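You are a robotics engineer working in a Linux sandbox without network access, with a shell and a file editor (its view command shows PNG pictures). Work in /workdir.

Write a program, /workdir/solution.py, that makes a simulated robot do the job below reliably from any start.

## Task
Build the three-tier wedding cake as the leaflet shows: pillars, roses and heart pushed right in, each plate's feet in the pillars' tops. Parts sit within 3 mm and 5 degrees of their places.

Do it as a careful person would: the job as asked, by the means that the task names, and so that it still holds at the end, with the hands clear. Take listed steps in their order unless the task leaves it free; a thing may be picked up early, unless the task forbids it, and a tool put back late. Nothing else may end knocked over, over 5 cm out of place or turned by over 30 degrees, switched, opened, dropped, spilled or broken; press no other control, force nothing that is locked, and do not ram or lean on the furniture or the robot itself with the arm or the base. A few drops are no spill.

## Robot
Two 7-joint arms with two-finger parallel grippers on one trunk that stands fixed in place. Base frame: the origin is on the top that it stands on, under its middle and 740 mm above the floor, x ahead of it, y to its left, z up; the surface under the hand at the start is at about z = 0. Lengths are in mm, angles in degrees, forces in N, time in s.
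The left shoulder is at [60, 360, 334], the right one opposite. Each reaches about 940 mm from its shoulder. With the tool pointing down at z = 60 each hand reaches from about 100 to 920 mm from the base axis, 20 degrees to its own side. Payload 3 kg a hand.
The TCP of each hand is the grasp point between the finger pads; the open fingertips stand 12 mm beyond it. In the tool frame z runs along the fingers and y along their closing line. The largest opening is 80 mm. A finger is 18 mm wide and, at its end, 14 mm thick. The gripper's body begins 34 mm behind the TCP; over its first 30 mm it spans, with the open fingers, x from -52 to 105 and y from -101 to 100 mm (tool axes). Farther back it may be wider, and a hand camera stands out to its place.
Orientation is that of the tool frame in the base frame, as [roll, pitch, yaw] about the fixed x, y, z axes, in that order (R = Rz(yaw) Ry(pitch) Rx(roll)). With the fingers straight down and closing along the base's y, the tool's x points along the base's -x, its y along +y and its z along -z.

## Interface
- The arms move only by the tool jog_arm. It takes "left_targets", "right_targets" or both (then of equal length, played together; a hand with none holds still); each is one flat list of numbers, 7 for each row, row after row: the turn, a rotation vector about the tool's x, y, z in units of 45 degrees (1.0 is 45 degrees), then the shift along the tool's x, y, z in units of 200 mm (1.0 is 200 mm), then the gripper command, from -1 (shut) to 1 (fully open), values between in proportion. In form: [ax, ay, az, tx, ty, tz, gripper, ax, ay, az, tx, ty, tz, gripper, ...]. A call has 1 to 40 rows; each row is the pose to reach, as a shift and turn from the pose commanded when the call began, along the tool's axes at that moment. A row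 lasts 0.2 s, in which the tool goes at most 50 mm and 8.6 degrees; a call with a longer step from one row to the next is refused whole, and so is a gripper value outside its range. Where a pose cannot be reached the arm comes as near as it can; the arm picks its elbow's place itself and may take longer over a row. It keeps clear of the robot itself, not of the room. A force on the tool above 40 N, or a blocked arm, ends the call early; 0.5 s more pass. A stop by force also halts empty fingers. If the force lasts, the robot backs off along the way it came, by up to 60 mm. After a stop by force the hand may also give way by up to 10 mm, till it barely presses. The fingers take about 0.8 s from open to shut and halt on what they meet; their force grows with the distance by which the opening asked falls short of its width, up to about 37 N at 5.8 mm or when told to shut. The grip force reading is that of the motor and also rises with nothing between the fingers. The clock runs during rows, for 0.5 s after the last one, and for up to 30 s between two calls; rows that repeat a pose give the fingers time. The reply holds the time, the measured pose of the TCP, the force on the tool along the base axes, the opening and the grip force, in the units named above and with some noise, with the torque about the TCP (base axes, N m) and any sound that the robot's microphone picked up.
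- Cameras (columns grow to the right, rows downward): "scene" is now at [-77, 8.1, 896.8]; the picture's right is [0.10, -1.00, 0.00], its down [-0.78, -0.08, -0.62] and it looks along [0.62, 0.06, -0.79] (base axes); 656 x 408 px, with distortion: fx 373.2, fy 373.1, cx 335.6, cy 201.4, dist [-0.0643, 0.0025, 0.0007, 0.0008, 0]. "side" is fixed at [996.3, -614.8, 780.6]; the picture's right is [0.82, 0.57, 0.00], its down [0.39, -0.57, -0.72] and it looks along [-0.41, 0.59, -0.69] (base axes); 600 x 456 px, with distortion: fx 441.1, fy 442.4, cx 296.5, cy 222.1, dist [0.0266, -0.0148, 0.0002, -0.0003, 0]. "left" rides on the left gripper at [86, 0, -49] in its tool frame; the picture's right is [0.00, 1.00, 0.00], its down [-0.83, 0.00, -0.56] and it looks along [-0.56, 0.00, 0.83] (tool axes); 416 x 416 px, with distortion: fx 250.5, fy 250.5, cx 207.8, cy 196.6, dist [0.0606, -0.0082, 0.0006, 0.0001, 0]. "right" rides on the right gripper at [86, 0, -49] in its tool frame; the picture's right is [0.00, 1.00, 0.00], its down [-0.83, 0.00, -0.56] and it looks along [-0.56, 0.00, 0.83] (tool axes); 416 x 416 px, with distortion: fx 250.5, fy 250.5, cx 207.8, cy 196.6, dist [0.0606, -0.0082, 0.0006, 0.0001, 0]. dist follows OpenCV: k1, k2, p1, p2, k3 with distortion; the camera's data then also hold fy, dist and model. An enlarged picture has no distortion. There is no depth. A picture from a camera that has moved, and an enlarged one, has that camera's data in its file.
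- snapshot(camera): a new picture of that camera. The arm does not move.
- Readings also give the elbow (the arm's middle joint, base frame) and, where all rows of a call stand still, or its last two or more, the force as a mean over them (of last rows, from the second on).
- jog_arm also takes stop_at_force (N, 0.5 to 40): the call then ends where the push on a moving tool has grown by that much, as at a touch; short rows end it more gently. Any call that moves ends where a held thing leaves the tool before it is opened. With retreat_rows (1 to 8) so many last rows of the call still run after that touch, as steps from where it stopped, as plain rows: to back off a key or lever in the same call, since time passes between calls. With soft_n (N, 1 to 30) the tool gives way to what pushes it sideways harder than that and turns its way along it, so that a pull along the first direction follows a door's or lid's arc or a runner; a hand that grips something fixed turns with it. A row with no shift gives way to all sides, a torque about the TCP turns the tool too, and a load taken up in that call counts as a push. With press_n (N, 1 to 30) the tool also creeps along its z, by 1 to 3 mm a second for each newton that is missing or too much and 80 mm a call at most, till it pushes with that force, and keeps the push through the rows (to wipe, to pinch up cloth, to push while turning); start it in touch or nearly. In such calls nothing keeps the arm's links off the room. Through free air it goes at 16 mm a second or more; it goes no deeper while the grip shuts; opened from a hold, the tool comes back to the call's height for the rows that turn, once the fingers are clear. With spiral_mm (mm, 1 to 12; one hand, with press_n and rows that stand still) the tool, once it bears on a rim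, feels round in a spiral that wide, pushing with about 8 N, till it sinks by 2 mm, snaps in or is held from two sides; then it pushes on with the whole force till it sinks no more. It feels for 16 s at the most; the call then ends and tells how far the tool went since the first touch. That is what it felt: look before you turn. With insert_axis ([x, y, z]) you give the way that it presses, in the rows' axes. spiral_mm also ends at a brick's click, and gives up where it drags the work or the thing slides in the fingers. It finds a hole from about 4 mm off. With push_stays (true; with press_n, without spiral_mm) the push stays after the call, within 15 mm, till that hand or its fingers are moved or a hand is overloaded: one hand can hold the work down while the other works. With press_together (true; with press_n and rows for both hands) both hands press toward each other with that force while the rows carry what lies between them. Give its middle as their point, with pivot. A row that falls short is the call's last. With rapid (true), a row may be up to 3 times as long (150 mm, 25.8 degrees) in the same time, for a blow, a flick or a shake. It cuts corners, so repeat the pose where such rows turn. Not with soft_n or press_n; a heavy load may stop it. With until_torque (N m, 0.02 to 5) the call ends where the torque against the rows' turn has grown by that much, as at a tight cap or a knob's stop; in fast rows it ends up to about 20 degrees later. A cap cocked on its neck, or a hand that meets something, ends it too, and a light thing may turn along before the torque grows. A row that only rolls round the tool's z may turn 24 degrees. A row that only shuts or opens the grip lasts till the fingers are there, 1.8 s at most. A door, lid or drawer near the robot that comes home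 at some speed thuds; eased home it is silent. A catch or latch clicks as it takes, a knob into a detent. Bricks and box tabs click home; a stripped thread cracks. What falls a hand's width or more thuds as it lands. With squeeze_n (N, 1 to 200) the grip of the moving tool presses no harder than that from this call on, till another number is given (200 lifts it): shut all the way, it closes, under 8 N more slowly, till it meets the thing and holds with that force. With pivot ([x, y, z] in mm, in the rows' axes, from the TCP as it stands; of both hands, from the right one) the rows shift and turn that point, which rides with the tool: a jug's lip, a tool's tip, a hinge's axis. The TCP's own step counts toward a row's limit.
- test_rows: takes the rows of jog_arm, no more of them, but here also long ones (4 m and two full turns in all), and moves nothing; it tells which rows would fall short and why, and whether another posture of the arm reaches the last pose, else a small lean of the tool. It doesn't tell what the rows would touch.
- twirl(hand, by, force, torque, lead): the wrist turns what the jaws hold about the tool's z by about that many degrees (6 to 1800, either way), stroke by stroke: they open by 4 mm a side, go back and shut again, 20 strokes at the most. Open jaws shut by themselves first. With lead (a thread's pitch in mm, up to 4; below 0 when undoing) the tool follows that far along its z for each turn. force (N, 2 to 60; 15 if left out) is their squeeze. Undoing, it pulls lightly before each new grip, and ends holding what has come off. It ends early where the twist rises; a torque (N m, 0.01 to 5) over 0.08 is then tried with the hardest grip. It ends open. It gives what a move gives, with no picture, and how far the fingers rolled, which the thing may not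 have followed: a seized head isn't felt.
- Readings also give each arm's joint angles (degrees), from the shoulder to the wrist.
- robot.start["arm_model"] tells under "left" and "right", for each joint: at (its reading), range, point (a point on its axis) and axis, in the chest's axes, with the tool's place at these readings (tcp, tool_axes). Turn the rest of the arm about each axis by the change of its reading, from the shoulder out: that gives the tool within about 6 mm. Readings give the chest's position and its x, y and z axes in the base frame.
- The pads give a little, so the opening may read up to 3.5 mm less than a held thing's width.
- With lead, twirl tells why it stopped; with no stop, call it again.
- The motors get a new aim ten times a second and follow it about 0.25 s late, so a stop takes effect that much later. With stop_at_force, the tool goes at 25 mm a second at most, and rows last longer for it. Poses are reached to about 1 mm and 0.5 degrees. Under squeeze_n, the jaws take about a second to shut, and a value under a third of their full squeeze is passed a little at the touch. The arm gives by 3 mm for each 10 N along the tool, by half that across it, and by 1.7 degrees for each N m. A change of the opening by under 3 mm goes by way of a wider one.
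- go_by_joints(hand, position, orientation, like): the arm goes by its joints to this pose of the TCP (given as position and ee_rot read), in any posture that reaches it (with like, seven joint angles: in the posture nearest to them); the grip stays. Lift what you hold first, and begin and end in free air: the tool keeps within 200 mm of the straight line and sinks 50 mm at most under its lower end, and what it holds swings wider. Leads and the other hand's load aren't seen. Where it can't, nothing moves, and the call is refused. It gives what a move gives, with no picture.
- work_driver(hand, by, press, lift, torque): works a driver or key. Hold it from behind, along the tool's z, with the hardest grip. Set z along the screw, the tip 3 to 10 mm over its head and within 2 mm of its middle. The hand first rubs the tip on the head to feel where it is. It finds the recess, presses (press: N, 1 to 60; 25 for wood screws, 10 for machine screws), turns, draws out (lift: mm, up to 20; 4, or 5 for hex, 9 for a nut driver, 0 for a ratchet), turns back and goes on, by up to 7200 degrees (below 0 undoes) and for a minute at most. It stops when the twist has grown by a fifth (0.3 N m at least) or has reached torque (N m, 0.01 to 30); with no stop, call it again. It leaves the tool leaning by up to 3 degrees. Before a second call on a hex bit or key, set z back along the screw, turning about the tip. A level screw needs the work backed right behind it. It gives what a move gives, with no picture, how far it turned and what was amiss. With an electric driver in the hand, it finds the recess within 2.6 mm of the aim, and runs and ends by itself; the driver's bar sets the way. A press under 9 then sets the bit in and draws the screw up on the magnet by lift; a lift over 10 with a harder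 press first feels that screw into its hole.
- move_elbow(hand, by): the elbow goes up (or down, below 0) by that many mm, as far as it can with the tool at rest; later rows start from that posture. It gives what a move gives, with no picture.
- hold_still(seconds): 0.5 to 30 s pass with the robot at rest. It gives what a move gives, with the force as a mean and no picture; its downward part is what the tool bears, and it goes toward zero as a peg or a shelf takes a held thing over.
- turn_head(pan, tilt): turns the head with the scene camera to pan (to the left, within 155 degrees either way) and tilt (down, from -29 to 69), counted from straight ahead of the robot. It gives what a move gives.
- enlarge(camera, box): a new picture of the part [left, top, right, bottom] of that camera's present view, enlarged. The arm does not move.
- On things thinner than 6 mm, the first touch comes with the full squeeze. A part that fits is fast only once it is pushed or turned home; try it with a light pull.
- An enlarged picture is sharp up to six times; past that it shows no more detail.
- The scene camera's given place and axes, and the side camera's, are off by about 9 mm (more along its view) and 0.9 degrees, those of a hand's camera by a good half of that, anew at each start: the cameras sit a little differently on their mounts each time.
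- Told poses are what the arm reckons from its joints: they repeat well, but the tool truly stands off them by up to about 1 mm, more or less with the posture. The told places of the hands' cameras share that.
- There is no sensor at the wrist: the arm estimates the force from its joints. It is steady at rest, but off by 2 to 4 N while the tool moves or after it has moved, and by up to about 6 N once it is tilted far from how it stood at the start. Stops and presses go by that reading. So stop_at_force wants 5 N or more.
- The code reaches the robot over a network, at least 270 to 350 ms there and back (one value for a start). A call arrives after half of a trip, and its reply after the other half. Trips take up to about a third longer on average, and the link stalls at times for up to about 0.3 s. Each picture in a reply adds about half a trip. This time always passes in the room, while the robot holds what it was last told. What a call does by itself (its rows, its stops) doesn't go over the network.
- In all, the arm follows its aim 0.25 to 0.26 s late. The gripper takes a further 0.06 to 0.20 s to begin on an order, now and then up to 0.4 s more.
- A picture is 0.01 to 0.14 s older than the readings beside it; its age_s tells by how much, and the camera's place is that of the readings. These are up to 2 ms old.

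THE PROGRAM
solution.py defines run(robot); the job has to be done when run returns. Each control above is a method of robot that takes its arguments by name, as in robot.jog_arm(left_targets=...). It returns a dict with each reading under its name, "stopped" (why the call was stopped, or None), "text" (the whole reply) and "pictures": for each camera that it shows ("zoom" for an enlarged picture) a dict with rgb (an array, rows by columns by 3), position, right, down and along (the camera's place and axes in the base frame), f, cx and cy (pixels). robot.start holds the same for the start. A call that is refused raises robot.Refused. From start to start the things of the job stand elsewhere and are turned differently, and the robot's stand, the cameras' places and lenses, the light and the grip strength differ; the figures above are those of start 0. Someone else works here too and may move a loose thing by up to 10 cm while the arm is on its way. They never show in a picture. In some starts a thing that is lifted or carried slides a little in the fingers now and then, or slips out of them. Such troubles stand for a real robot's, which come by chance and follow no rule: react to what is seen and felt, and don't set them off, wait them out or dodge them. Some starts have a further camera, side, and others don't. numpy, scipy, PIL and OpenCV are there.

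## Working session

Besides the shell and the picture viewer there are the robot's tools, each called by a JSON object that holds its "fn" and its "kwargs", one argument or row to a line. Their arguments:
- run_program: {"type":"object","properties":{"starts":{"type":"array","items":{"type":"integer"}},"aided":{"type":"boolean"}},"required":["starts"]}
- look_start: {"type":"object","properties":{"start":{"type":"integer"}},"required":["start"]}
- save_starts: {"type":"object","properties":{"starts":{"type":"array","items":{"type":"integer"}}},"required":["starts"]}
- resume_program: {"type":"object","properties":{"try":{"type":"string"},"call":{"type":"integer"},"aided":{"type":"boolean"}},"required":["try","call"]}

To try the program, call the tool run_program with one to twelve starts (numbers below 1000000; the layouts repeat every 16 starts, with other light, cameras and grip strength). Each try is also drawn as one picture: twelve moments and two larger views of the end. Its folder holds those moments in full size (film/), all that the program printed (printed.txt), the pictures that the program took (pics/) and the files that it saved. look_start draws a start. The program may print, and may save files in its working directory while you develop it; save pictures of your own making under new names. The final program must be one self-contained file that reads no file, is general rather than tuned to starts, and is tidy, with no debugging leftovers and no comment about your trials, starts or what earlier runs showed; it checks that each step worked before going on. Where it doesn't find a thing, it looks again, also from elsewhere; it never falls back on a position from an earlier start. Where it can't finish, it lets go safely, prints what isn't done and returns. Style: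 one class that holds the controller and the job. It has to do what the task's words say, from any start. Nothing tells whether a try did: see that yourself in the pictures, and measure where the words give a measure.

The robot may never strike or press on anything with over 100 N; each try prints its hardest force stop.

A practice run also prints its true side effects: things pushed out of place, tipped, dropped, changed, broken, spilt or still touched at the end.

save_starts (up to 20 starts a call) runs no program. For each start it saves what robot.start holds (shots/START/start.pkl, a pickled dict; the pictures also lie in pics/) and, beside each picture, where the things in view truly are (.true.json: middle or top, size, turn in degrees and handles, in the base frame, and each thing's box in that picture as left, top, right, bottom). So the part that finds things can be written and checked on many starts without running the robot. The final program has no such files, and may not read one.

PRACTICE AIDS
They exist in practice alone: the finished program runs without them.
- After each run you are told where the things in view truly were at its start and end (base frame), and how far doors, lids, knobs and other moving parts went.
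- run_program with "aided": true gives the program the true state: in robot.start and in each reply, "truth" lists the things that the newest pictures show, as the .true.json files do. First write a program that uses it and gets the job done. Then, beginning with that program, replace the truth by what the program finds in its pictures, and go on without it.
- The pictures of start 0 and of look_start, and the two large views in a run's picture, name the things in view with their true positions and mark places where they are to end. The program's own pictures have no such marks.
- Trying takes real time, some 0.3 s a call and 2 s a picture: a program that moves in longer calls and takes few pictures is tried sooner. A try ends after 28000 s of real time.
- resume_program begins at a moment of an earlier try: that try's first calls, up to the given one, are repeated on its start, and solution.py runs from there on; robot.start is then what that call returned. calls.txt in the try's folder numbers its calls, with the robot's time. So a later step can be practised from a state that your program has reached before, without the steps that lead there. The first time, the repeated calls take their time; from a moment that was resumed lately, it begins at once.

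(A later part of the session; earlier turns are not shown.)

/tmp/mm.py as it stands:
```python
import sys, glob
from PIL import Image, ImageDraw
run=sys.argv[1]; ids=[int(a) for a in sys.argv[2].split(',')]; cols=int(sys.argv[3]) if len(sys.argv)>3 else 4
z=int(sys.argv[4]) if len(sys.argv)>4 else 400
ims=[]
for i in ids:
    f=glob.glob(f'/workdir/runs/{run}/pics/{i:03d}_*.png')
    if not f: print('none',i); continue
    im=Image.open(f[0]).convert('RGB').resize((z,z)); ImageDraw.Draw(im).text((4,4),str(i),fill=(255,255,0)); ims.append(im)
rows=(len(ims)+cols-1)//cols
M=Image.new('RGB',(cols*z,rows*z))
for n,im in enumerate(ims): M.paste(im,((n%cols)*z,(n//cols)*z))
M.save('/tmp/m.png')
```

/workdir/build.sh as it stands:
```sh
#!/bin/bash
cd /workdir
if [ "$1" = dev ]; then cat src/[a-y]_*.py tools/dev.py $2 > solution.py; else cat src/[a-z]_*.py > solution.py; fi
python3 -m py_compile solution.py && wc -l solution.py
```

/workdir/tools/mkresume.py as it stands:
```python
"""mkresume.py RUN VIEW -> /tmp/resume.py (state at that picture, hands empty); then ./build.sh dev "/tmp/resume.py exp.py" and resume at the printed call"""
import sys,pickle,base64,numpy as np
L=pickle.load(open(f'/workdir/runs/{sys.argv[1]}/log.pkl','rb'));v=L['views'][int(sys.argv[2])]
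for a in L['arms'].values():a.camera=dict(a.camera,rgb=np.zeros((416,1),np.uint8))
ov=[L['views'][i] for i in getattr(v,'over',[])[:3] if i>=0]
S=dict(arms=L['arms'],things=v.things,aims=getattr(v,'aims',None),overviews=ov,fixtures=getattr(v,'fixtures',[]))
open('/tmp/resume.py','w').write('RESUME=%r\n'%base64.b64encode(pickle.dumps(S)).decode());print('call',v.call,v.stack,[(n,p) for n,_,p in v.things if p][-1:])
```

```bash
cd /workdir && PYTHONPATH=$PYTHONPATH:tools python3 tools/mkresume.py 030_start525 162 && ./build.sh dev "/tmp/resume.py" && cat src/e_fit.py
```

```text
call 461 ['persist', 'recover', 'find_cake', 'look'] [('short pillar', np.True_)]
1842 solution.py

    # ---------------------------------------------------------------- finding shapes in pictures

    def colour(self, view, name):
        """How much each pixel has the named colour, from 0 to 1, judged against the cake's icing."""
        if name not in view.maps:
            light = np.log(cv2.GaussianBlur(view.rgb, (0, 0), 0.8) + 4) - self.arms[view.hand].icing
            bright = light[..., 1]
            red, blue = light[..., 0] - bright, light[..., 2] - bright
            margins = {
                "table": [(blue - red - 0.24) / 0.1],
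                "pale": [(0.24 - blue + red) / 0.1, (0.1 - red) / 0.08, (blue + 0.12) / 0.08, (bright + 0.65) / 0.25],
                "wood": [(red - 0.08) / 0.1, (-0.07 - blue) / 0.16, (red + 0.52 * blue) / 0.05],
                "gold": [(-0.2 - blue) / 0.16, (-0.5 * blue - red) / 0.05, (red + 0.02) / 0.05],
                "rose": [np.maximum(np.minimum(red - 0.42, blue), np.minimum(-0.03 - red, -0.1 - blue)) / 0.15]}[name]
            view.maps[name] = np.clip(np.min(margins, 0) + 0.5, 0, 1).astype(np.float32)
        return view.maps[name]

    def edges(self, view, name, blur):
        """At one scale: the picture's gradient tensor, and the gradient of the named colour."""
        def slopes(image):
            image = cv2.GaussianBlur(image, (0, 0), blur) * (blur * 2.5 / 8)
            return cv2.Sobel(image, -1, 1, 0), cv2.Sobel(image, -1, 0, 1)

        if blur not in view.maps:
            x, y = slopes(np.log(view.rgb + 25))
            view.maps[blur] = np.dstack([(x * x).sum(2), (x * y).sum(2), (y * y).sum(2)])
        if (name, blur) not in view.maps:
            view.maps[name, blur] = np.dstack(slopes(self.colour(view, name)))
        return view.maps[blur], view.maps[name, blur]

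    def visible(self, view, points, solids):
        """Which points lie inside the picture with nothing in front of them."""
        pixels = self.project(view, points)
        seen = ((pixels > 3) & (pixels < view.rgb.shape[0] - 4)).all(1)
        rays = view.pose[:3, 3] - points
        reach = norm(rays, axis=1).min()
        steps = np.r_[1.5, np.arange(5, 40, 5), np.arange(40, reach - 35, 9)][:, None, None]
        sight = points + steps * rays / norm(rays, axis=1, keepdims=True)
        bundle = sight.mean(1)
        girth = norm(sight - bundle[:, None], axis=2).max(1)
        for solid in solids + view.grippers:
            near = distance(solid, bundle) < girth
            if near.any():
                seen &= distance(solid, sight[near].reshape(-1, 3)).reshape(-1, len(points)).min(0) > 0
        return seen

    def outline(self, view, sort, pose, solids):
        """Visible points on a thing's outline, in its own frame, with their outward normals in the picture."""
        faces = [face for face in sort.faces if carry(inv(pose), [view.pose[:3, 3]])[0, 2] > face[0, 2] + 30]
        hulls = []
        for piece in sort.pieces + faces:
            pixels = self.project(view, carry(pose, piece))
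            order = cv2.convexHull(pixels.astype(np.float32), returnPoints=False)[:, 0]
            order = np.r_[order, order[0]]
            along = np.diff(pixels[order], axis=0)
            normals = along[:, ::-1] * (1, -1) / (norm(along, axis=1, keepdims=True) + 1e-9)
            hulls.append((piece[order], np.r_[0, np.cumsum(norm(along, axis=1))], normals,
                          (normals * pixels[order[:-1]]).sum(1)))
        spacing = sum(hull[1][-1] for hull in hulls) / 220
        points, outward = [], []
        for i, (corners, lengths, normals, _) in enumerate(hulls):
            stations = np.arange(spacing / 2, lengths[-1], spacing)
            spots = np.column_stack([np.interp(stations, lengths, column) for column in corners.T])
            normals = normals[np.searchsorted(lengths, stations) - 1]
            beyond = self.project(view, carry(pose, spots)) + 0.7 * normals
            free = np.ones(len(spots), bool)
            for j, hull in enumerate(hulls[:len(sort.pieces)]):
                if j != i and i < len(sort.pieces):
                    free &= (beyond @ hull[2].T - hull[3]).max(1) > 0
            points.append(spots[free])
            outward.append(normals[free] * (-1 if i >= len(sort.pieces) and sort.peg else 1))
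        points, outward = np.concatenate(points), np.concatenate(outward)
        seen = self.visible(view, carry(pose, points), solids)
        return points[seen], outward[seen]

    def match(self, view, sort, poses, outline, blur):
        """How well each point of the outline lies on an edge of the picture, for each of the poses."""
        points, (x, y) = outline[0], outline[1].T
        pixels = self.project(view, carry(poses, points))
        tensor, slope = (self.sample(image, pixels) for image in self.edges(view, sort.colour, blur))
        across = tensor[..., 0] * x * x + 2 * tensor[..., 1] * x * y + tensor[..., 2] * y * y
        across, along = np.sqrt(np.abs([across, tensor[..., 0] + tensor[..., 2] - across]))
        edge = across / (across + 0.15) - along / (along + 0.15)
        return edge - 0.5 * (slope[..., 0] * x + slope[..., 1] * y)

    def fit(self, sort, pose, views, spread, solids, axes=np.eye(4), rounds=10):
        """The pose near the given one at which a thing's outline suits the pictures best, and how well it does.

        spread says by how much the pose may be off: three shifts and three turns, in the given axes.
        """
        pivot = axes.copy()
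        pivot[:3, 3] = carry(pose, [sort.middle])[0]
        local, spread = inv(pivot) @ pose, np.array(spread, float)
        mean, shape = np.zeros(6), np.eye(6)
        for step in range(rounds):
            if step % 3 == 0:
                outlines = [self.outline(view, sort, pivot @ twist(mean * spread) @ local, solids) for view in views]
                seen = [(view, outline) for view, outline in zip(views, outlines) if len(outline[0]) > 15]
                if not seen:
                    return pose, 0.0
            trials = mean + self.random.standard_normal((300 if step < 2 else 120, 6)) @ shape.T
            poses = pivot @ twist(trials * spread) @ local
            scores = -0.002 * (trials ** 2).sum(1)
            for view, outline in seen:
                scatter = np.median(self.project(view, carry(poses[:30], outline[0][::8])).std(0).max(1))
                blur = 2 ** int(np.clip(np.log2(scatter + 1e-9) - 0.5, 0, 3))
                scores += self.match(view, sort, poses, outline, blur).mean(1) / len(seen)
            best = trials[np.argsort(-scores)[:16]]
            mean = best.mean(0)
            shape = np.linalg.cholesky(0.9 * np.cov(best.T) + 0.2 * shape @ shape.T + 1e-9 * np.eye(6))
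        pose = pivot @ twist(mean * spread) @ local
        return pose, self.quality(sort, pose, views, solids)

    def quality(self, sort, pose, views, solids):
        """How surely the pictures show the thing at this pose: near 0 for not at all, over 0.4 for plainly."""
        marks = []
        for view in views:
            outline, core = self.outline(view, sort, pose, solids), carry(pose, sort.core)
            core = core[self.visible(view, core, solids)]
            if len(outline[0]) > 15 and len(core) > 5:
                filled = self.sample(self.colour(view, sort.colour), self.project(view, core)).mean()
                blur = 1.5 if view.f < 2.2 * norm(core[0] - view.pose[:3, 3]) else 3
                scores, normals = self.match(view, sort, pose[None], outline, blur)[0], outline[1]
                pinned = np.linalg.eigvalsh(normals.T * np.maximum(scores, 0.01) @ normals)
                typical = np.sort(scores)[len(scores) // 10:-len(scores) // 4].mean()
                whole = min(1, sort.slender * pinned[0] / pinned[1], len(core) / 18)
                marks.append(typical * min(1, filled / 0.7) * whole)
        return float(np.mean(marks)) if marks else 0.0

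    def accounted_for(self, view, colour):
        """The pixels that known things of a colour take up."""
        taken = np.zeros(view.rgb.shape[:2], np.uint8)
        for thing in self.things:
            for piece in thing.kind.pieces if thing.kind.colour == colour else []:
                points = carry(thing.pose, piece)
                if carry(inv(view.pose), points)[:, 2].min() > 50:
                    cv2.fillConvexPoly(taken, cv2.convexHull(self.project(view, points).round().astype(np.int32)), 1)
        return cv2.dilate(taken, np.ones((3, 3), np.uint8)) > 0

    def guesses(self, sort, view, levels):
        """Poses of rest, on surfaces at these levels, in which a thing would cover a new patch of its colour."""
        solids, mask = self.clutter(), self.colour(view, sort.colour)
        scale = view.f / (view.pose[2, 3] - 40)
        stride = max(1, int(sort.width * scale / 6))
        small = cv2.resize(mask, None, fx=0.25, fy=0.25, interpolation=cv2.INTER_AREA)
        standout = mask - 0.8 * cv2.resize(cv2.GaussianBlur(small, (0, 0), 0.1 * sort.width * scale), mask.shape)
        standout[self.accounted_for(view, sort.colour)] = 0
        pixels = np.argwhere(cv2.blur(standout, (stride, stride))[::stride, ::stride] > 0.22)[:, ::-1] * stride
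        found = []
        for level, stance in product(levels, sort.stances if len(pixels) else []):
            if level and not grounded(sort, stance):
                continue
            middle, neck = carry(moved(stance, level * UP), [sort.middle, (sort.peg + 3) * UP])
            spots = self.unproject(view, pixels, middle[2])
            spots = spots[(np.abs(spots[:, :2] - (560, 40)) < (400, 640)).all(1)]
            for solid in solids:
                spots = spots[(distance(solid, spots) > 0) & (distance(solid, spots + neck - middle) > 0)]
            if level:
                under, over = (np.min([distance(solid, spots * (1, 1, 0) + z * UP) for solid in solids], 0)
                               for z in (level - 2, level + 2))
                spots = spots[(under < 0) & (over > 0)]
            if len(spots):
                shifts = spots - middle + level * UP
                scores = self.sample(standout, self.project(view, carry(stance, sort.core) + shifts[:, None])).mean(1)
                found += [(scores[i], moved(stance, shifts[i])) for i in np.argsort(-scores)[:25] if scores[i] > 0.1]
        return [pose for _, pose in sorted(found, key=lambda guess: -guess[0])]

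    def search_top(self, sort, tier, views):
        """The likeliest pose and quality of a part that rests on a tier, going by edges since it may be as pale."""
        spots = lattice(*[np.arange(-tier.kind.radius, tier.kind.radius, 4)] * 2, *[[0]] * 4)
        shifts, hits = twist(spots[norm(spots, axis=1) < tier.kind.radius]), []
        for stance in [stance for stance in sort.stances if grounded(sort, stance)]:
            pose = moved(stance, tier.pose[:3, 3] - self.centre(sort, stance) * (1, 1, 0))
            scores = sum(self.match(view, sort, shifts @ pose, self.outline(view, sort, pose, []), 4).mean(1)
                         for view in views)
            hits.append((scores.max(), shifts[scores.argmax()] @ pose))
        fits = [self.fit(sort, pose, views, self.slack(sort, pose, 3, 1), self.clutter())
                for _, pose in sorted(hits, key=lambda hit: -hit[0])[:8]]
        return max(fits, key=lambda fit: fit[1])

    def search(self, sort, view, count, levels):
        """Where a picture may show further things of a sort: pairs of pose and quality."""
        tried, found = [], []
        for pose in self.guesses(sort, view, levels):
            spot = carry(pose, [sort.middle])[0]
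            if len(tried) < 4 * count + 3 and not any(norm(spot - other) < 0.8 * sort.width and pose[:3, 2] @ axis > 0.5
                                                      and abs(spot[2] - other[2]) < 5 for other, axis in tried):
                tried.append((spot, pose[:3, 2]))
                size, turn = 2 + sort.width / 14, 0 if sort.round and tilt(pose) < 45 else 6
                found.append(self.fit(sort, pose, [view], (size, size, 0, 0, 0, turn), self.clutter(), rounds=7))
        return found
```

{"fn": "resume_program", "kwargs": {
  "try": "030_start525",
  "call": 461,
  "aided": true
}}

```text
start 525: the program ran to its end; ended at 1076 s after 57 calls; force stops 0; side effects: none; picture: runs/032_start525/film.png
truly, at the start (base frame, mm): middle cake tier middle [458.0, 263.0, 62.0], turned 60.0 degrees; top cake tier middle [575.0, -278.0, 57.0], turned 100.0 degrees; heart topper middle [732.0, 401.0, 60.0], turned 90.0 degrees; tall white pillar middle [699.0, -313.0, 56.0], turned 73.0 degrees; short gold pillar middle [757.0, -330.0, 53.0], turned 73.0 degrees; sugar rose middle [732.0, 209.0, 47.0], turned 90.0 degrees; tall white pillar middle [718.0, -252.0, 56.0], turned 73.0 degrees; short gold pillar middle [775.0, -270.0, 53.0], turned 73.0 degrees; sugar rose middle [732.0, 273.0, 47.0], turned 90.0 degrees; tall white pillar middle [736.0, -192.0, 56.0], turned 73.0 degrees; short gold pillar middle [793.0, -210.0, 53.0], turned 73.0 degrees; sugar rose middle [732.0, 337.0, 47.0], turned 90.0 degrees; bottom cake tier middle [615.0, 0.0, 44.0], turned 90.0 degrees; wedding cake leaflet middle [335.0, -253.0, 133.0], turned 100.0 degrees; narrow wooden riser middle [575.0, -278.0, 18.0], turned 100.0 degrees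; wide wooden riser middle [458.0, 263.0, 18.0], turned 60.0 degrees
truly, at the end (base frame, mm): middle cake tier middle [614.0, 0.0, 174.0], turned 89.0 degrees; top cake tier middle [614.0, 0.0, 273.0], turned 88.0 degrees; heart topper middle [614.0, 0.0, 317.0], turned 90.0 degrees; tall white pillar middle [567.0, 0.0, 100.0], turned 63.0 degrees; short gold pillar middle [630.0, -28.0, 216.0], turned 110.0 degrees; sugar rose middle [576.0, 69.0, 91.0], turned 75.0 degrees; tall white pillar middle [638.0, -42.0, 100.0], turned 89.0 degrees; short gold pillar middle [630.0, 27.0, 216.0], turned 100.0 degrees; sugar rose middle [576.0, -68.0, 91.0], turned 60.0 degrees; tall white pillar middle [639.0, 41.0, 100.0], turned 89.0 degrees; short gold pillar middle [582.0, 1.0, 216.0], turned 46.0 degrees; sugar rose middle [694.0, 0.0, 91.0], turned 75.0 degrees; wedding cake leaflet middle [335.0, -253.0, 133.0], turned 100.0 degrees
The cake is built.
```

```bash
cd /workdir && grep -v "^[0-9/]* #[0-9]*   \." runs/032_start525/trace.txt | cut -c1-170 | head -70; ./build.sh; awk 'length>120' solution.py; grep -nE "truth|open\(|pickle|aided" solution.py; cp solution.py /tmp/final_v2.py; cp -r src /tmp/src_v2
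```

```text
948/0 #0 SETBACK the left camera cannot look at [ 589. -470.   56.]
952/5 #2   photo 0 right ['locate', 'look_twice', 'look']
956/9 #4   photo 1 right ['locate', 'look_twice', 'look']
956/9 #4  measure right [ 590.  -469.8   56. ] t0.0 y-121.0
956/9 #4  measure right [ 589.8 -469.9   56. ] t0.0 y180.0
956/9 #4  measure right [ 590.  -469.8   56. ] t0.0 y-121.0
956/9 #4  measure right [ 589.8 -469.9   56. ] t0.0 y180.0
956/9 #4  fit 0 locate top tier [0, 1] q 0.83 [ 590.  -469.7   56.4] t0.3 y179.5 d [0.  0.1 0.4] a0.3
956/9 #4  located [ 589.9 -469.8   56. ] t0.0 y179.5
956/9 #4 TAKE right top tier [ 589.9 -469.8   56. ] t0.0 y179.5  slope 0.00 room 10
960/15 #7   photo 2 right ['persist', 'mount_top', 'take']
960/15 #7  fit 1 refit top tier [2] q 0.86 [ 589.8 -469.6   56. ] t0.0 y179.5 d [-0.1  0.2  0. ] a0.0
962/19 #9   photo 3 right ['persist', 'mount_top', 'take']
962/19 #9  fit 2 refit top tier [2, 3] q 0.84 [ 589.9 -469.7   56. ] t0.0 y179.5 d [ 0.  -0.1  0. ] a0.0
971/30 #13 WORK right [614.6  -0.6 286. ] t180.0 y-60.7 room 10
988/58 #16  eyes ['right', 'left']
988/60 #17   photo 4 right ['build', 'persist', 'mount_top']
988/62 #18   photo 5 left ['build', 'persist', 'mount_top']
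988/62 #18  fit 3 gauge top tier [4, 5] q 0.34 [613.8   0.2 332.7] t1.0 y178.8 d [-0.9  0.6 -0.5] a2.2
991/66 #20   photo 6 right ['build', 'persist', 'mount_top']
991/68 #21   photo 7 left ['build', 'persist', 'mount_top']
991/68 #21  fit 4 gauge top tier [6, 7] q 0.43 [615.2  -0.6 317.2] t0.4 y176.9 d [ 0.7 -0.1  0.1] a0.3
991/68 #21  feet 0.34
991/68 #21  feet 0.12
999/83 #25 ADD top tier [614.6  -0.6 301. ] t0.0 y179.3 
999/83 #25  park right
1014/102 #29   photo 8 left ['locate', 'look_twice', 'look']
1014/102 #29  park left
1026/115 #33   photo 9 right ['locate', 'look_twice', 'look']
1026/115 #33  measure left [614.   -0.6 301. ] t0.0 y-122.0
1026/115 #33  measure right [614.   -0.1 301. ] t0.0 y-122.0
1026/115 #33  measure left [614.   -0.6 301. ] t0.0 y-122.0
1026/115 #33  measure right [614.   -0.1 301. ] t0.0 y-122.0
1026/116 #33  fit 5 locate top tier [8, 9] q 0.71 [614.1  -0.7 301.3] t0.6 y178.0 d [ 0.1 -0.3  0.3] a0.6
1026/116 #33  located [614.   -0.3 301. ] t0.0 y178.0
1026/116 #33 TAKE left heart [732.6 399.7  22. ] t0.0 y89.9 (0, 3.6, 5) slope 0.00 room 10
1032/123 #35   photo 10 left ['mount_part', 'fetch', 'take']
1032/123 #35  fit 6 refit heart [10] q 0.54 [731.8 399.6  22. ] t0.0 y90.2 d [-0.8 -0.1  0. ] a0.3
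1034/127 #37   photo 11 left ['mount_part', 'fetch', 'take']
1034/127 #37  fit 7 refit heart [10, 11] q 0.52 [731.8 398.2  19.8] t0.0 y90.4 d [ 0.1 -1.4 -2.2] a0.2
1044/139 #41 WORK left [614.   -0.3 341.6] t180.0 y90.0 room 10
1053/157 #44  eyes ['left', 'right']
1053/158 #45   photo 12 left ['mount_part', 'insert', 'pictures']
1053/160 #46   photo 13 right ['mount_part', 'insert', 'pictures']
1053/160 #46  offset left [-0.48  0.11  0.  ]
1053/160 #46  offset right [0.5  0.17 0.  ]
1053/160 #46  fit 8 gauge heart [12, 13] q 0.66 [613.2   1.3 328. ] t0.4 y90.1 d [-0.9  2.2  2.4] a0.3
1056/165 #48   photo 14 left ['mount_part', 'insert', 'pictures']
1056/167 #49   photo 15 right ['mount_part', 'insert', 'pictures']
1056/167 #49  offset left [-0.44  0.15  0.  ]
1056/167 #49  offset right [0.42 0.28 0.  ]
1056/167 #49  fit 9 gauge heart [14, 15] q 0.66 [613.6  -0.6 310.4] t0.5 y90.2 d [ 0.1 -0.4 -0.2] a0.2
1064/180 #53   photo 16 left ['mount_part', 'insert', 'pictures']
1064/181 #54   photo 17 right ['mount_part', 'insert', 'pictures']
1064/181 #54  offset left None
1064/181 #54  offset right None
1064/181 #54  fit 10 check_part heart [16, 17] q 0.78 [613.6  -0.3 279. ] t0.2 y90.2 d [ 0.1 -0.1 -0. ] a0.2
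1064/181 #54 ADD heart [613.5  -0.2 279. ] t0.0 y90.0 placed
1064/181 #54  park left
1070/186 #55  park right
1076/192 #57 END MB 203 cpu 7.98
1769 solution.py
```

{"fn": "run_program", "kwargs": {
  "starts": [7004,7008,7010,7012,7015,7022]
}}

```text
start 7004: the program ran to its end; ended at 763 s after 349 calls; force stops 0; side effects: none; picture: runs/033_start7004/film.png
truly, at the start (base frame, mm): middle cake tier middle [521.0, 244.0, 62.0], turned 89.0 degrees; top cake tier middle [577.0, -229.0, 57.0], turned 105.0 degrees; heart topper middle [736.0, 381.0, 60.0], turned 103.0 degrees; tall white pillar middle [689.0, -335.0, 56.0], turned 87.0 degrees; short gold pillar middle [720.0, -384.0, 37.0], turned -70.0 degrees; sugar rose middle [779.0, 194.0, 47.0], turned 103.0 degrees; tall white pillar middle [693.0, -272.0, 56.0], turned 87.0 degrees; short gold pillar middle [753.0, -275.0, 53.0], turned 87.0 degrees; sugar rose middle [765.0, 256.0, 47.0], turned 103.0 degrees; tall white pillar middle [697.0, -209.0, 56.0], turned 87.0 degrees; short gold pillar middle [757.0, -212.0, 53.0], turned 87.0 degrees; sugar rose middle [750.0, 318.0, 47.0], turned 103.0 degrees; bottom cake tier middle [615.0, 0.0, 44.0], turned 90.0 degrees; wedding cake leaflet middle [345.0, -254.0, 133.0], turned 96.0 degrees; wide wooden riser middle [521.0, 244.0, 18.0], turned 89.0 degrees; flower block middle [757.0, 287.0, 22.0], turned 103.0 degrees
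truly, at the end (base frame, mm): middle cake tier middle [615.0, -1.0, 174.0], turned 91.0 degrees; top cake tier middle [615.0, 0.0, 273.0], turned 91.0 degrees; heart topper middle [615.0, 0.0, 317.0], turned 89.0 degrees; tall white pillar middle [639.0, -42.0, 100.0], turned 116.0 degrees; short gold pillar middle [583.0, -1.0, 216.0], turned 5.0 degrees; sugar rose middle [576.0, -68.0, 91.0], turned 73.0 degrees; tall white pillar middle [639.0, 41.0, 100.0], turned 117.0 degrees; short gold pillar middle [630.0, 27.0, 216.0], turned 117.0 degrees; sugar rose middle [575.0, 69.0, 91.0], turned 88.0 degrees; tall white pillar middle [567.0, 0.0, 100.0], turned 102.0 degrees; short gold pillar middle [631.0, -28.0, 216.0], turned 102.0 degrees; sugar rose middle [694.0, 0.0, 91.0], turned 88.0 degrees; wedding cake leaflet middle [345.0, -254.0, 133.0], turned 96.0 degrees
The cake is built.

start 7008: the program ran to its end; ended at 739 s after 373 calls; force stops 0; side effects: none; picture: runs/033_start7008/film.png
truly, at the start (base frame, mm): middle cake tier middle [502.0, 390.0, 62.0], turned 110.0 degrees; top cake tier middle [517.0, -131.0, 57.0], turned 102.0 degrees; heart topper middle [696.0, 487.0, 60.0], turned 92.0 degrees; tall white pillar middle [733.0, -332.0, 13.0], turned -105.0 degrees; short gold pillar middle [807.0, -311.0, 37.0], turned -36.0 degrees; sugar rose middle [701.0, 295.0, 47.0], turned 92.0 degrees; tall white pillar middle [722.0, -202.0, 56.0], turned 82.0 degrees; short gold pillar middle [782.0, -211.0, 53.0], turned 82.0 degrees; sugar rose middle [699.0, 359.0, 47.0], turned 92.0 degrees; tall white pillar middle [731.0, -140.0, 56.0], turned 82.0 degrees; short gold pillar middle [790.0, -148.0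, 53.0], turned 82.0 degrees; sugar rose middle [697.0, 423.0, 47.0], turned 92.0 degrees; bottom cake tier middle [615.0, 100.0, 44.0], turned 90.0 degrees; wedding cake leaflet middle [293.0, -147.0, 133.0], turned 86.0 degrees; narrow wooden riser middle [517.0, -131.0, 18.0], turned 102.0 degrees; wide wooden riser middle [502.0, 390.0, 18.0], turned 110.0 degrees
truly, at the end (base frame, mm): middle cake tier middle [616.0, 100.0, 174.0], turned 89.0 degrees; top cake tier middle [616.0, 100.0, 273.0], turned 89.0 degrees; heart topper middle [616.0, 100.0, 317.0], turned 90.0 degrees; tall white pillar middle [567.0, 100.0, 100.0], turned 58.0 degrees; short gold pillar middle [584.0, 100.0, 216.0], turned 7.0 degrees; sugar rose middle [694.0, 100.0, 91.0], turned 91.0 degrees; tall white pillar middle [640.0, 141.0, 100.0], turned 112.0 degrees; short gold pillar middle [632.0, 127.0, 216.0], turned 111.0 degrees; sugar rose middle [576.0, 169.0, 91.0], turned 77.0 degrees; tall white pillar middle [639.0, 58.0, 100.0], turned 88.0 degrees; short gold pillar middle [631.0, 72.0, 216.0], turned 96.0 degrees; sugar rose middle [575.0, 31.0, 91.0], turned 62.0 degrees
The cake is built.

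start 7010: the program ran to its end; ended at 847 s after 394 calls; force stops 0; side effects: none; picture: runs/033_start7010/film.png
truly, at the start (base frame, mm): middle cake tier middle [496.0, 309.0, 62.0], turned 96.0 degrees; top cake tier middle [524.0, -167.0, 57.0], turned 97.0 degrees; heart topper middle [739.0, 470.0, 60.0], turned 102.0 degrees; tall white pillar middle [750.0, -355.0, 13.0], turned 62.0 degrees; short gold pillar middle [721.0, -273.0, 53.0], turned 69.0 degrees; sugar rose middle [779.0, 282.0, 47.0], turned 102.0 degrees; tall white pillar middle [687.0, -193.0, 56.0], turned 69.0 degrees; short gold pillar middle [743.0, -214.0, 53.0], turned 69.0 degrees; sugar rose middle [766.0, 345.0, 47.0], turned 102.0 degrees; tall white pillar middle [709.0, -134.0, 56.0], turned 69.0 degrees; short gold pillar middle [765.0, -155.0, 53.0], turned 69.0 degrees; sugar rose middle [753.0, 408.0, 47.0], turned 102.0 degrees; narrow wooden riser middle [524.0, -167.0, 18.0], turned 97.0 degrees; pillar block middle [715.0, -203.0, 22.0], turned 69.0 degrees; wedding cake leaflet middle [340.0, -152.0, 133.0], turned 92.0 degrees
truly, at the end (base frame, mm): middle cake tier middle [614.0, 50.0, 174.0], turned 91.0 degrees; top cake tier middle [614.0, 50.0, 273.0], turned 91.0 degrees; heart topper middle [615.0, 50.0, 317.0], turned 90.0 degrees; tall white pillar middle [567.0, 50.0, 100.0], turned 99.0 degrees; short gold pillar middle [629.0, 78.0, 216.0], turned 87.0 degrees; sugar rose middle [576.0, -19.0, 91.0], turned 73.0 degrees; tall white pillar middle [638.0, 92.0, 100.0], turned 84.0 degrees; short gold pillar middle [583.0, 49.0, 216.0], turned 69.0 degrees; sugar rose middle [575.0, 118.0, 91.0], turned 71.0 degrees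; tall white pillar middle [639.0, 9.0, 100.0], turned 86.0 degrees; short gold pillar middle [630.0, 23.0, 216.0], turned 101.0 degrees; sugar rose middle [694.0, 50.0, 91.0], turned 87.0 degrees
Setback: the tall pillar is no longer where it was
The cake is built.

start 7012: the program ran to its end; ended at 881 s after 404 calls; force stops 0; side effects: none; picture: runs/033_start7012/film.png
truly, at the start (base frame, mm): middle cake tier middle [519.0, 349.0, 62.0], turned 124.0 degrees; top cake tier middle [578.0, -197.0, 57.0], turned 90.0 degrees; heart topper middle [701.0, 541.0, 60.0], turned 98.0 degrees; tall white pillar middle [738.0, -289.0, 13.0], turned 91.0 degrees; short gold pillar middle [787.0, -323.0, 37.0], turned 114.0 degrees; sugar rose middle [727.0, 351.0, 47.0], turned 98.0 degrees; tall white pillar middle [727.0, -162.0, 56.0], turned 103.0 degrees; short gold pillar middle [785.0, -149.0, 53.0], turned 103.0 degrees; sugar rose middle [719.0, 414.0, 47.0], turned 98.0 degrees; tall white pillar middle [713.0, -101.0, 56.0], turned 103.0 degrees; short gold pillar middle [772.0, -88.0, 53.0], turned 103.0 degrees; sugar rose middle [710.0, 478.0, 47.0], turned 98.0 degrees; narrow wooden riser middle [578.0, -197.0, 18.0], turned 90.0 degrees; wedding cake leaflet middle [362.0, -259.0, 133.0], turned 91.0 degrees; bottom cake tier middle [615.0, 100.0, 44.0], turned 90.0 degrees; pillar block middle [756.0, -156.0, 22.0], turned 103.0 degrees
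truly, at the end (base frame, mm): middle cake tier middle [615.0, 100.0, 174.0], turned 89.0 degrees; top cake tier middle [616.0, 100.0, 273.0], turned 88.0 degrees; heart topper middle [616.0, 100.0, 317.0], turned 89.0 degrees; tall white pillar middle [567.0, 100.0, 100.0], turned 173.0 degrees; short gold pillar middle [583.0, 101.0, 216.0], turned 108.0 degrees; sugar rose middle [575.0, 32.0, 91.0], turned 65.0 degrees; tall white pillar middle [638.0, 58.0, 100.0], turned 132.0 degrees; short gold pillar middle [631.0, 127.0, 216.0], turned 131.0 degrees; sugar rose middle [694.0, 100.0, 91.0], turned 83.0 degrees; tall white pillar middle [639.0, 141.0, 100.0], turned 118.0 degrees; short gold pillar middle [630.0, 72.0, 216.0], turned 101.0 degrees; sugar rose middle [575.0, 168.0, 91.0], turned 68.0 degrees; wedding cake leaflet middle [362.0, -259.0, 133.0], turned 91.0 degrees
Setback: the right hand was stopped on its way
The cake is built.

start 7015: the program ran to its end; ended at 700 s after 344 calls; force stops 0; side effects: none; picture: runs/033_start7015/film.png
truly, at the start (base frame, mm): middle cake tier middle [485.0, 344.0, 62.0], turned 117.0 degrees; top cake tier middle [562.0, -177.0, 57.0], turned 74.0 degrees; heart topper middle [717.0, 446.0, 60.0], turned 109.0 degrees; tall white pillar middle [730.0, -338.0, 56.0], turned 104.0 degrees; short gold pillar middle [788.0, -323.0, 53.0], turned 104.0 degrees; sugar rose middle [779.0, 264.0, 47.0], turned 109.0 degrees; tall white pillar middle [715.0, -277.0, 56.0], turned 104.0 degrees; short gold pillar middle [773.0, -262.0, 53.0], turned 104.0 degrees; sugar rose middle [759.0, 325.0, 47.0], turned 109.0 degrees; tall white pillar middle [699.0, -216.0, 56.0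], turned 104.0 degrees; short gold pillar middle [735.0, -102.0, 37.0], turned -166.0 degrees; sugar rose middle [738.0, 385.0, 47.0], turned 109.0 degrees; bottom cake tier middle [615.0, 50.0, 44.0], turned 90.0 degrees; pillar block middle [744.0, -269.0, 22.0], turned 104.0 degrees; narrow wooden riser middle [562.0, -177.0, 18.0], turned 74.0 degrees; wedding cake leaflet middle [319.0, -296.0, 133.0], turned 90.0 degrees
truly, at the end (base frame, mm): middle cake tier middle [615.0, 50.0, 174.0], turned 91.0 degrees; top cake tier middle [615.0, 50.0, 273.0], turned 90.0 degrees; heart topper middle [615.0, 50.0, 317.0], turned 90.0 degrees; tall white pillar middle [567.0, 50.0, 100.0], turned 149.0 degrees; short gold pillar middle [631.0, 78.0, 216.0], turned 135.0 degrees; sugar rose middle [575.0, 118.0, 91.0], turned 94.0 degrees; tall white pillar middle [639.0, 92.0, 100.0], turned 135.0 degrees; short gold pillar middle [631.0, 22.0, 216.0], turned 120.0 degrees; sugar rose middle [576.0, -19.0, 91.0], turned 80.0 degrees; tall white pillar middle [640.0, 8.0, 100.0], turned 135.0 degrees; short gold pillar middle [584.0, 49.0, 216.0], turned -149.0 degrees; sugar rose middle [694.0, 50.0, 91.0], turned 93.0 degrees; wedding cake leaflet middle [319.0, -296.0, 133.0], turned 90.0 degrees
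The cake is built.

start 7022: the program ran to its end; ended at 956 s after 428 calls; force stops 0; side effects: none; picture: runs/033_start7022/film.png
truly, at the start (base frame, mm): middle cake tier middle [551.0, 288.0, 62.0], turned 108.0 degrees; top cake tier middle [559.0, -233.0, 57.0], turned 93.0 degrees; heart topper middle [709.0, 430.0, 60.0], turned 99.0 degrees; tall white pillar middle [741.0, -316.0, 56.0], turned 123.0 degrees; short gold pillar middle [747.0, -372.0, 13.0], turned -25.0 degrees; sugar rose middle [739.0, 240.0, 47.0], turned 99.0 degrees; tall white pillar middle [705.0, -220.0, 56.0], turned 110.0 degrees; short gold pillar middle [761.0, -199.0, 53.0], turned 110.0 degrees; sugar rose middle [729.0, 304.0, 47.0], turned 99.0 degrees; tall white pillar middle [580.0, -130.0, 13.0], turned -138.0 degrees; short gold pillar middle [677.0, -78.0, 18.0], turned -164.0 degrees; sugar rose middle [719.0, 367.0, 47.0], turned 99.0 degrees; wedding cake leaflet middle [331.0, -134.0, 133.0], turned 104.0 degrees; wide wooden riser middle [551.0, 288.0, 18.0], turned 108.0 degrees; narrow wooden riser middle [559.0, -233.0, 18.0], turned 93.0 degrees; bottom cake tier middle [615.0, 50.0, 44.0], turned 90.0 degrees
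truly, at the end (base frame, mm): middle cake tier middle [616.0, 50.0, 174.0], turned 90.0 degrees; top cake tier middle [616.0, 50.0, 273.0], turned 89.0 degrees; heart topper middle [617.0, 51.0, 317.0], turned 90.0 degrees; tall white pillar middle [639.0, 8.0, 100.0], turned 158.0 degrees; short gold pillar middle [585.0, 50.0, 216.0], turned 129.0 degrees; sugar rose middle [575.0, 118.0, 91.0], turned 84.0 degrees; tall white pillar middle [640.0, 92.0, 100.0], turned 140.0 degrees; short gold pillar middle [633.0, 78.0, 216.0], turned 125.0 degrees; sugar rose middle [694.0, 50.0, 91.0], turned 84.0 degrees; tall white pillar middle [567.0, 50.0, 100.0], turned 29.0 degrees; short gold pillar middle [632.0, 23.0, 216.0], turned -149.0 degrees; sugar rose middle [576.0, -19.0, 91.0], turned 69.0 degrees
The cake is built.
```

```bash
cd /workdir; ls runs/033_start7012; head -c 1500 runs/033_start7012/calls.txt; echo; grep -n -i "stop" runs/033_start7012/calls.txt | grep -v stop_at_force | cut -c1-400 | head; grep -n "hold_still" runs/033_start7012/calls.txt | cut -c1-300
```

```text
calls.txt
film
film.png
pics
printed.txt
solution.py
1 4.0 s jog_arm
2 4.3 s enlarge
3 7.8 s jog_arm
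4 8.2 s enlarge
5 17.4 s jog_arm
6 19.8 s jog_arm
7 21.6 s go_by_joints
8 21.9 s enlarge
9 25.8 s jog_arm
10 26.2 s enlarge
11 28.8 s jog_arm
12 29.2 s enlarge
13 31.7 s jog_arm
14 32.1 s enlarge
15 35.2 s jog_arm
16 35.5 s enlarge
17 42.2 s jog_arm
18 44.5 s go_by_joints
19 53.4 s jog_arm
20 55.3 s jog_arm
21 55.6 s enlarge
22 58.6 s jog_arm
23 58.9 s enlarge
24 62.3 s jog_arm
25 62.6 s enlarge
26 65.7 s jog_arm
27 66.1 s enlarge
28 68.5 s jog_arm
29 68.9 s enlarge
30 74.2 s jog_arm
31 76.0 s go_by_joints
32 83.0 s jog_arm
33 83.3 s enlarge
34 84.4 s enlarge
35 85.2 s enlarge
36 86.1 s enlarge
37 87.1 s enlarge
38 87.7 s enlarge
39 88.3 s enlarge
40 90.4 s enlarge
41 91.1 s enlarge
42 91.8 s enlarge
43 96.3 s jog_arm
44 96.7 s enlarge
45 97.6 s enlarge
46 98.6 s enlarge
47 99.5 s enlarge
48 100.2 s enlarge
49 100.8 s enlarge
50 101.8 s enlarge
51 105.4 s jog_arm
52 105.8 s enlarge
53 110.3 s jog_arm
54 110.7 s enlarge
55 114.4 s jog_arm
56 115.7 s jog_arm
57 116.0 s enlarge
58 119.7 s jog_arm
59 120.9 s jog_arm
60 121.3 s enlarge
61 129.4 s jog_arm
62 130.7 s jog_arm
63 131.0 s enlarge
64 132.8 s jog_arm
65 133.2 s enlarge
66 134.8 s jog_arm
67 136.8 s jog_arm
68 139.7 s jog_arm
69 142.6 s jog_arm
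70 146.9 s jog_arm
71 150.8 s jog_arm
72 152.6 s go_by_joints
73 153.8 s jog_arm
74 154.2 s enlarge
75 154.7 s enlarge
76 157.0 s jog_arm
77 157.4 s enlarge
78 157.9 s enlarge
79 162.6 s jog_arm
80 163.8 s jog_arm
81 165.7 s jog_arm
8
126:126 251.0 s hold_still
187:187 374.2 s hold_still
207:207 413.9 s hold_still
```

View /workdir/runs/033_start7012/film.png

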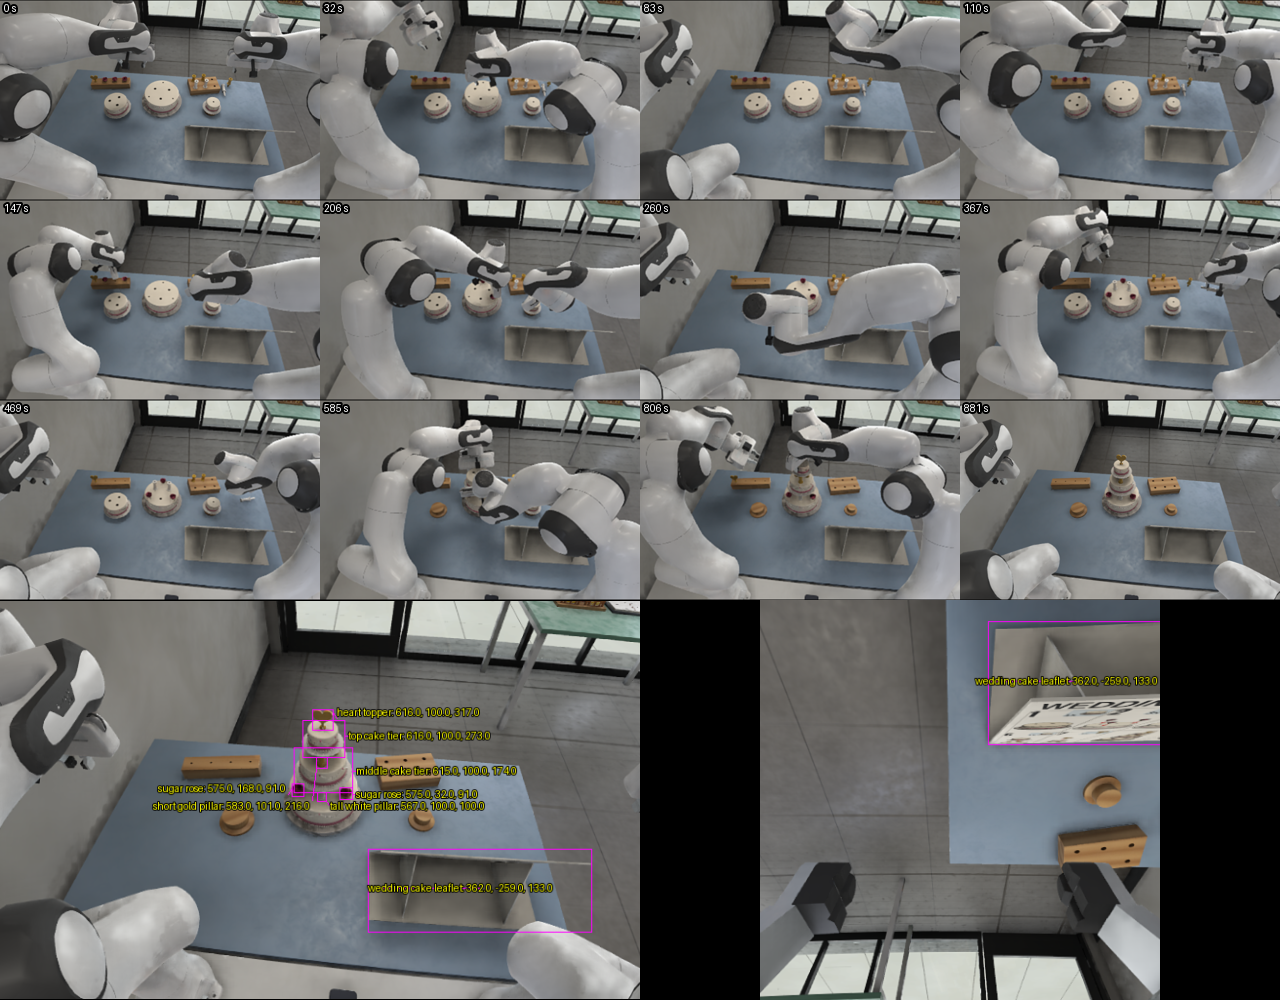

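```bash
cd /workdir && sed -n '120,130p;178,250p' runs/033_start7012/calls.txt | tr '\n' ';'; echo; cat tools/mm.py; PYTHONPATH=$PYTHONPATH:tools python3 tools/mm.py 033_start7012 176-240 6 260
```

```text
120 241.0 s enlarge;121 241.5 s enlarge;122 244.0 s jog_arm;123 244.4 s enlarge;124 244.9 s enlarge;125 249.6 s jog_arm;126 251.0 s hold_still;127 252.2 s jog_arm;128 254.1 s jog_arm;129 254.5 s enlarge;130 255.0 s enlarge;178 350.0 s enlarge;179 351.6 s jog_arm;180 353.7 s jog_arm;181 356.3 s jog_arm;182 359.8 s jog_arm;183 367.3 s jog_arm;184 368.8 s jog_arm;185 370.2 s jog_arm;186 372.9 s jog_arm;187 374.2 s hold_still;188 375.5 s jog_arm;189 377.1 s jog_arm;190 379.6 s jog_arm;191 380.8 s jog_arm;192 381.2 s enlarge;193 384.8 s jog_arm;194 386.0 s jog_arm;195 386.4 s enlarge;196 392.8 s jog_arm;197 394.2 s jog_arm;198 394.6 s enlarge;199 396.5 s jog_arm;200 396.9 s enlarge;201 398.4 s jog_arm;202 400.5 s jog_arm;203 403.1 s jog_arm;204 406.6 s jog_arm;205 409.2 s jog_arm;206 412.5 s jog_arm;207 413.9 s hold_still;208 415.4 s jog_arm;209 416.6 s jog_arm;210 422.1 s jog_arm;211 422.4 s enlarge;212 428.2 s jog_arm;213 432.2 s jog_arm;214 432.5 s enlarge;215 443.6 s jog_arm;216 447.9 s jog_arm;217 448.3 s enlarge;218 450.6 s enlarge;219 454.4 s jog_arm;220 455.6 s jog_arm;221 456.0 s enlarge;222 460.8 s jog_arm;223 462.1 s jog_arm;224 462.4 s enlarge;225 469.4 s jog_arm;226 470.9 s jog_arm;227 471.2 s enlarge;228 473.0 s jog_arm;229 473.3 s enlarge;230 474.9 s jog_arm;231 477.0 s jog_arm;232 479.9 s jog_arm;233 483.4 s jog_arm;234 487.4 s jog_arm;235 493.5 s jog_arm;236 495.0 s jog_arm;237 495.3 s enlarge;238 495.9 s enlarge;239 498.4 s jog_arm;240 498.7 s enlarge;241 499.3 s enlarge;242 504.4 s jog_arm;243 505.6 s jog_arm;244 507.5 s jog_arm;245 507.8 s enlarge;246 508.4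 s enlarge;247 512.7 s jog_arm;248 515.2 s jog_arm;249 515.5 s enlarge;250 522.9 s jog_arm;
"""mm.py RUN CALLS [cols] [size]: montage of the enlarged pictures taken at these call numbers (a-b ranges allowed)"""
import sys, glob
from PIL import Image, ImageDraw
def table(run):
    calls=[int(l.split()[0]) for l in open(f'/workdir/runs/{run}/calls.txt') if l.strip().endswith('enlarge')]
    files=sorted(glob.glob(f'/workdir/runs/{run}/pics/*_zoom.png'),key=lambda f:int(f.split('/')[-1].split('_')[0]))
    return dict(zip(calls,files))
if __name__=='__main__':
    run=sys.argv[1]; T=table(run); ids=[]
    for a in sys.argv[2].split(','):
        lo,hi=(map(int,a.split('-')) if '-' in a else (int(a),int(a)))
        ids+=[i for i in range(lo,hi+1) if i in T]
    cols=int(sys.argv[3]) if len(sys.argv)>3 else 4
    z=int(sys.argv[4]) if len(sys.argv)>4 else 380
    ims=[]
    for i in ids:
        im=Image.open(T[i]).convert('RGB').resize((z,z)); ImageDraw.Draw(im).text((4,4),str(i),fill=(255,255,0)); ims.append(im)
    rows=(len(ims)+cols-1)//cols
    M=Image.new('RGB',(cols*z,rows*z))
    for n,im in enumerate(ims): M.paste(im,((n%cols)*z,(n//cols)*z))
    M.save('/tmp/m.png')
```

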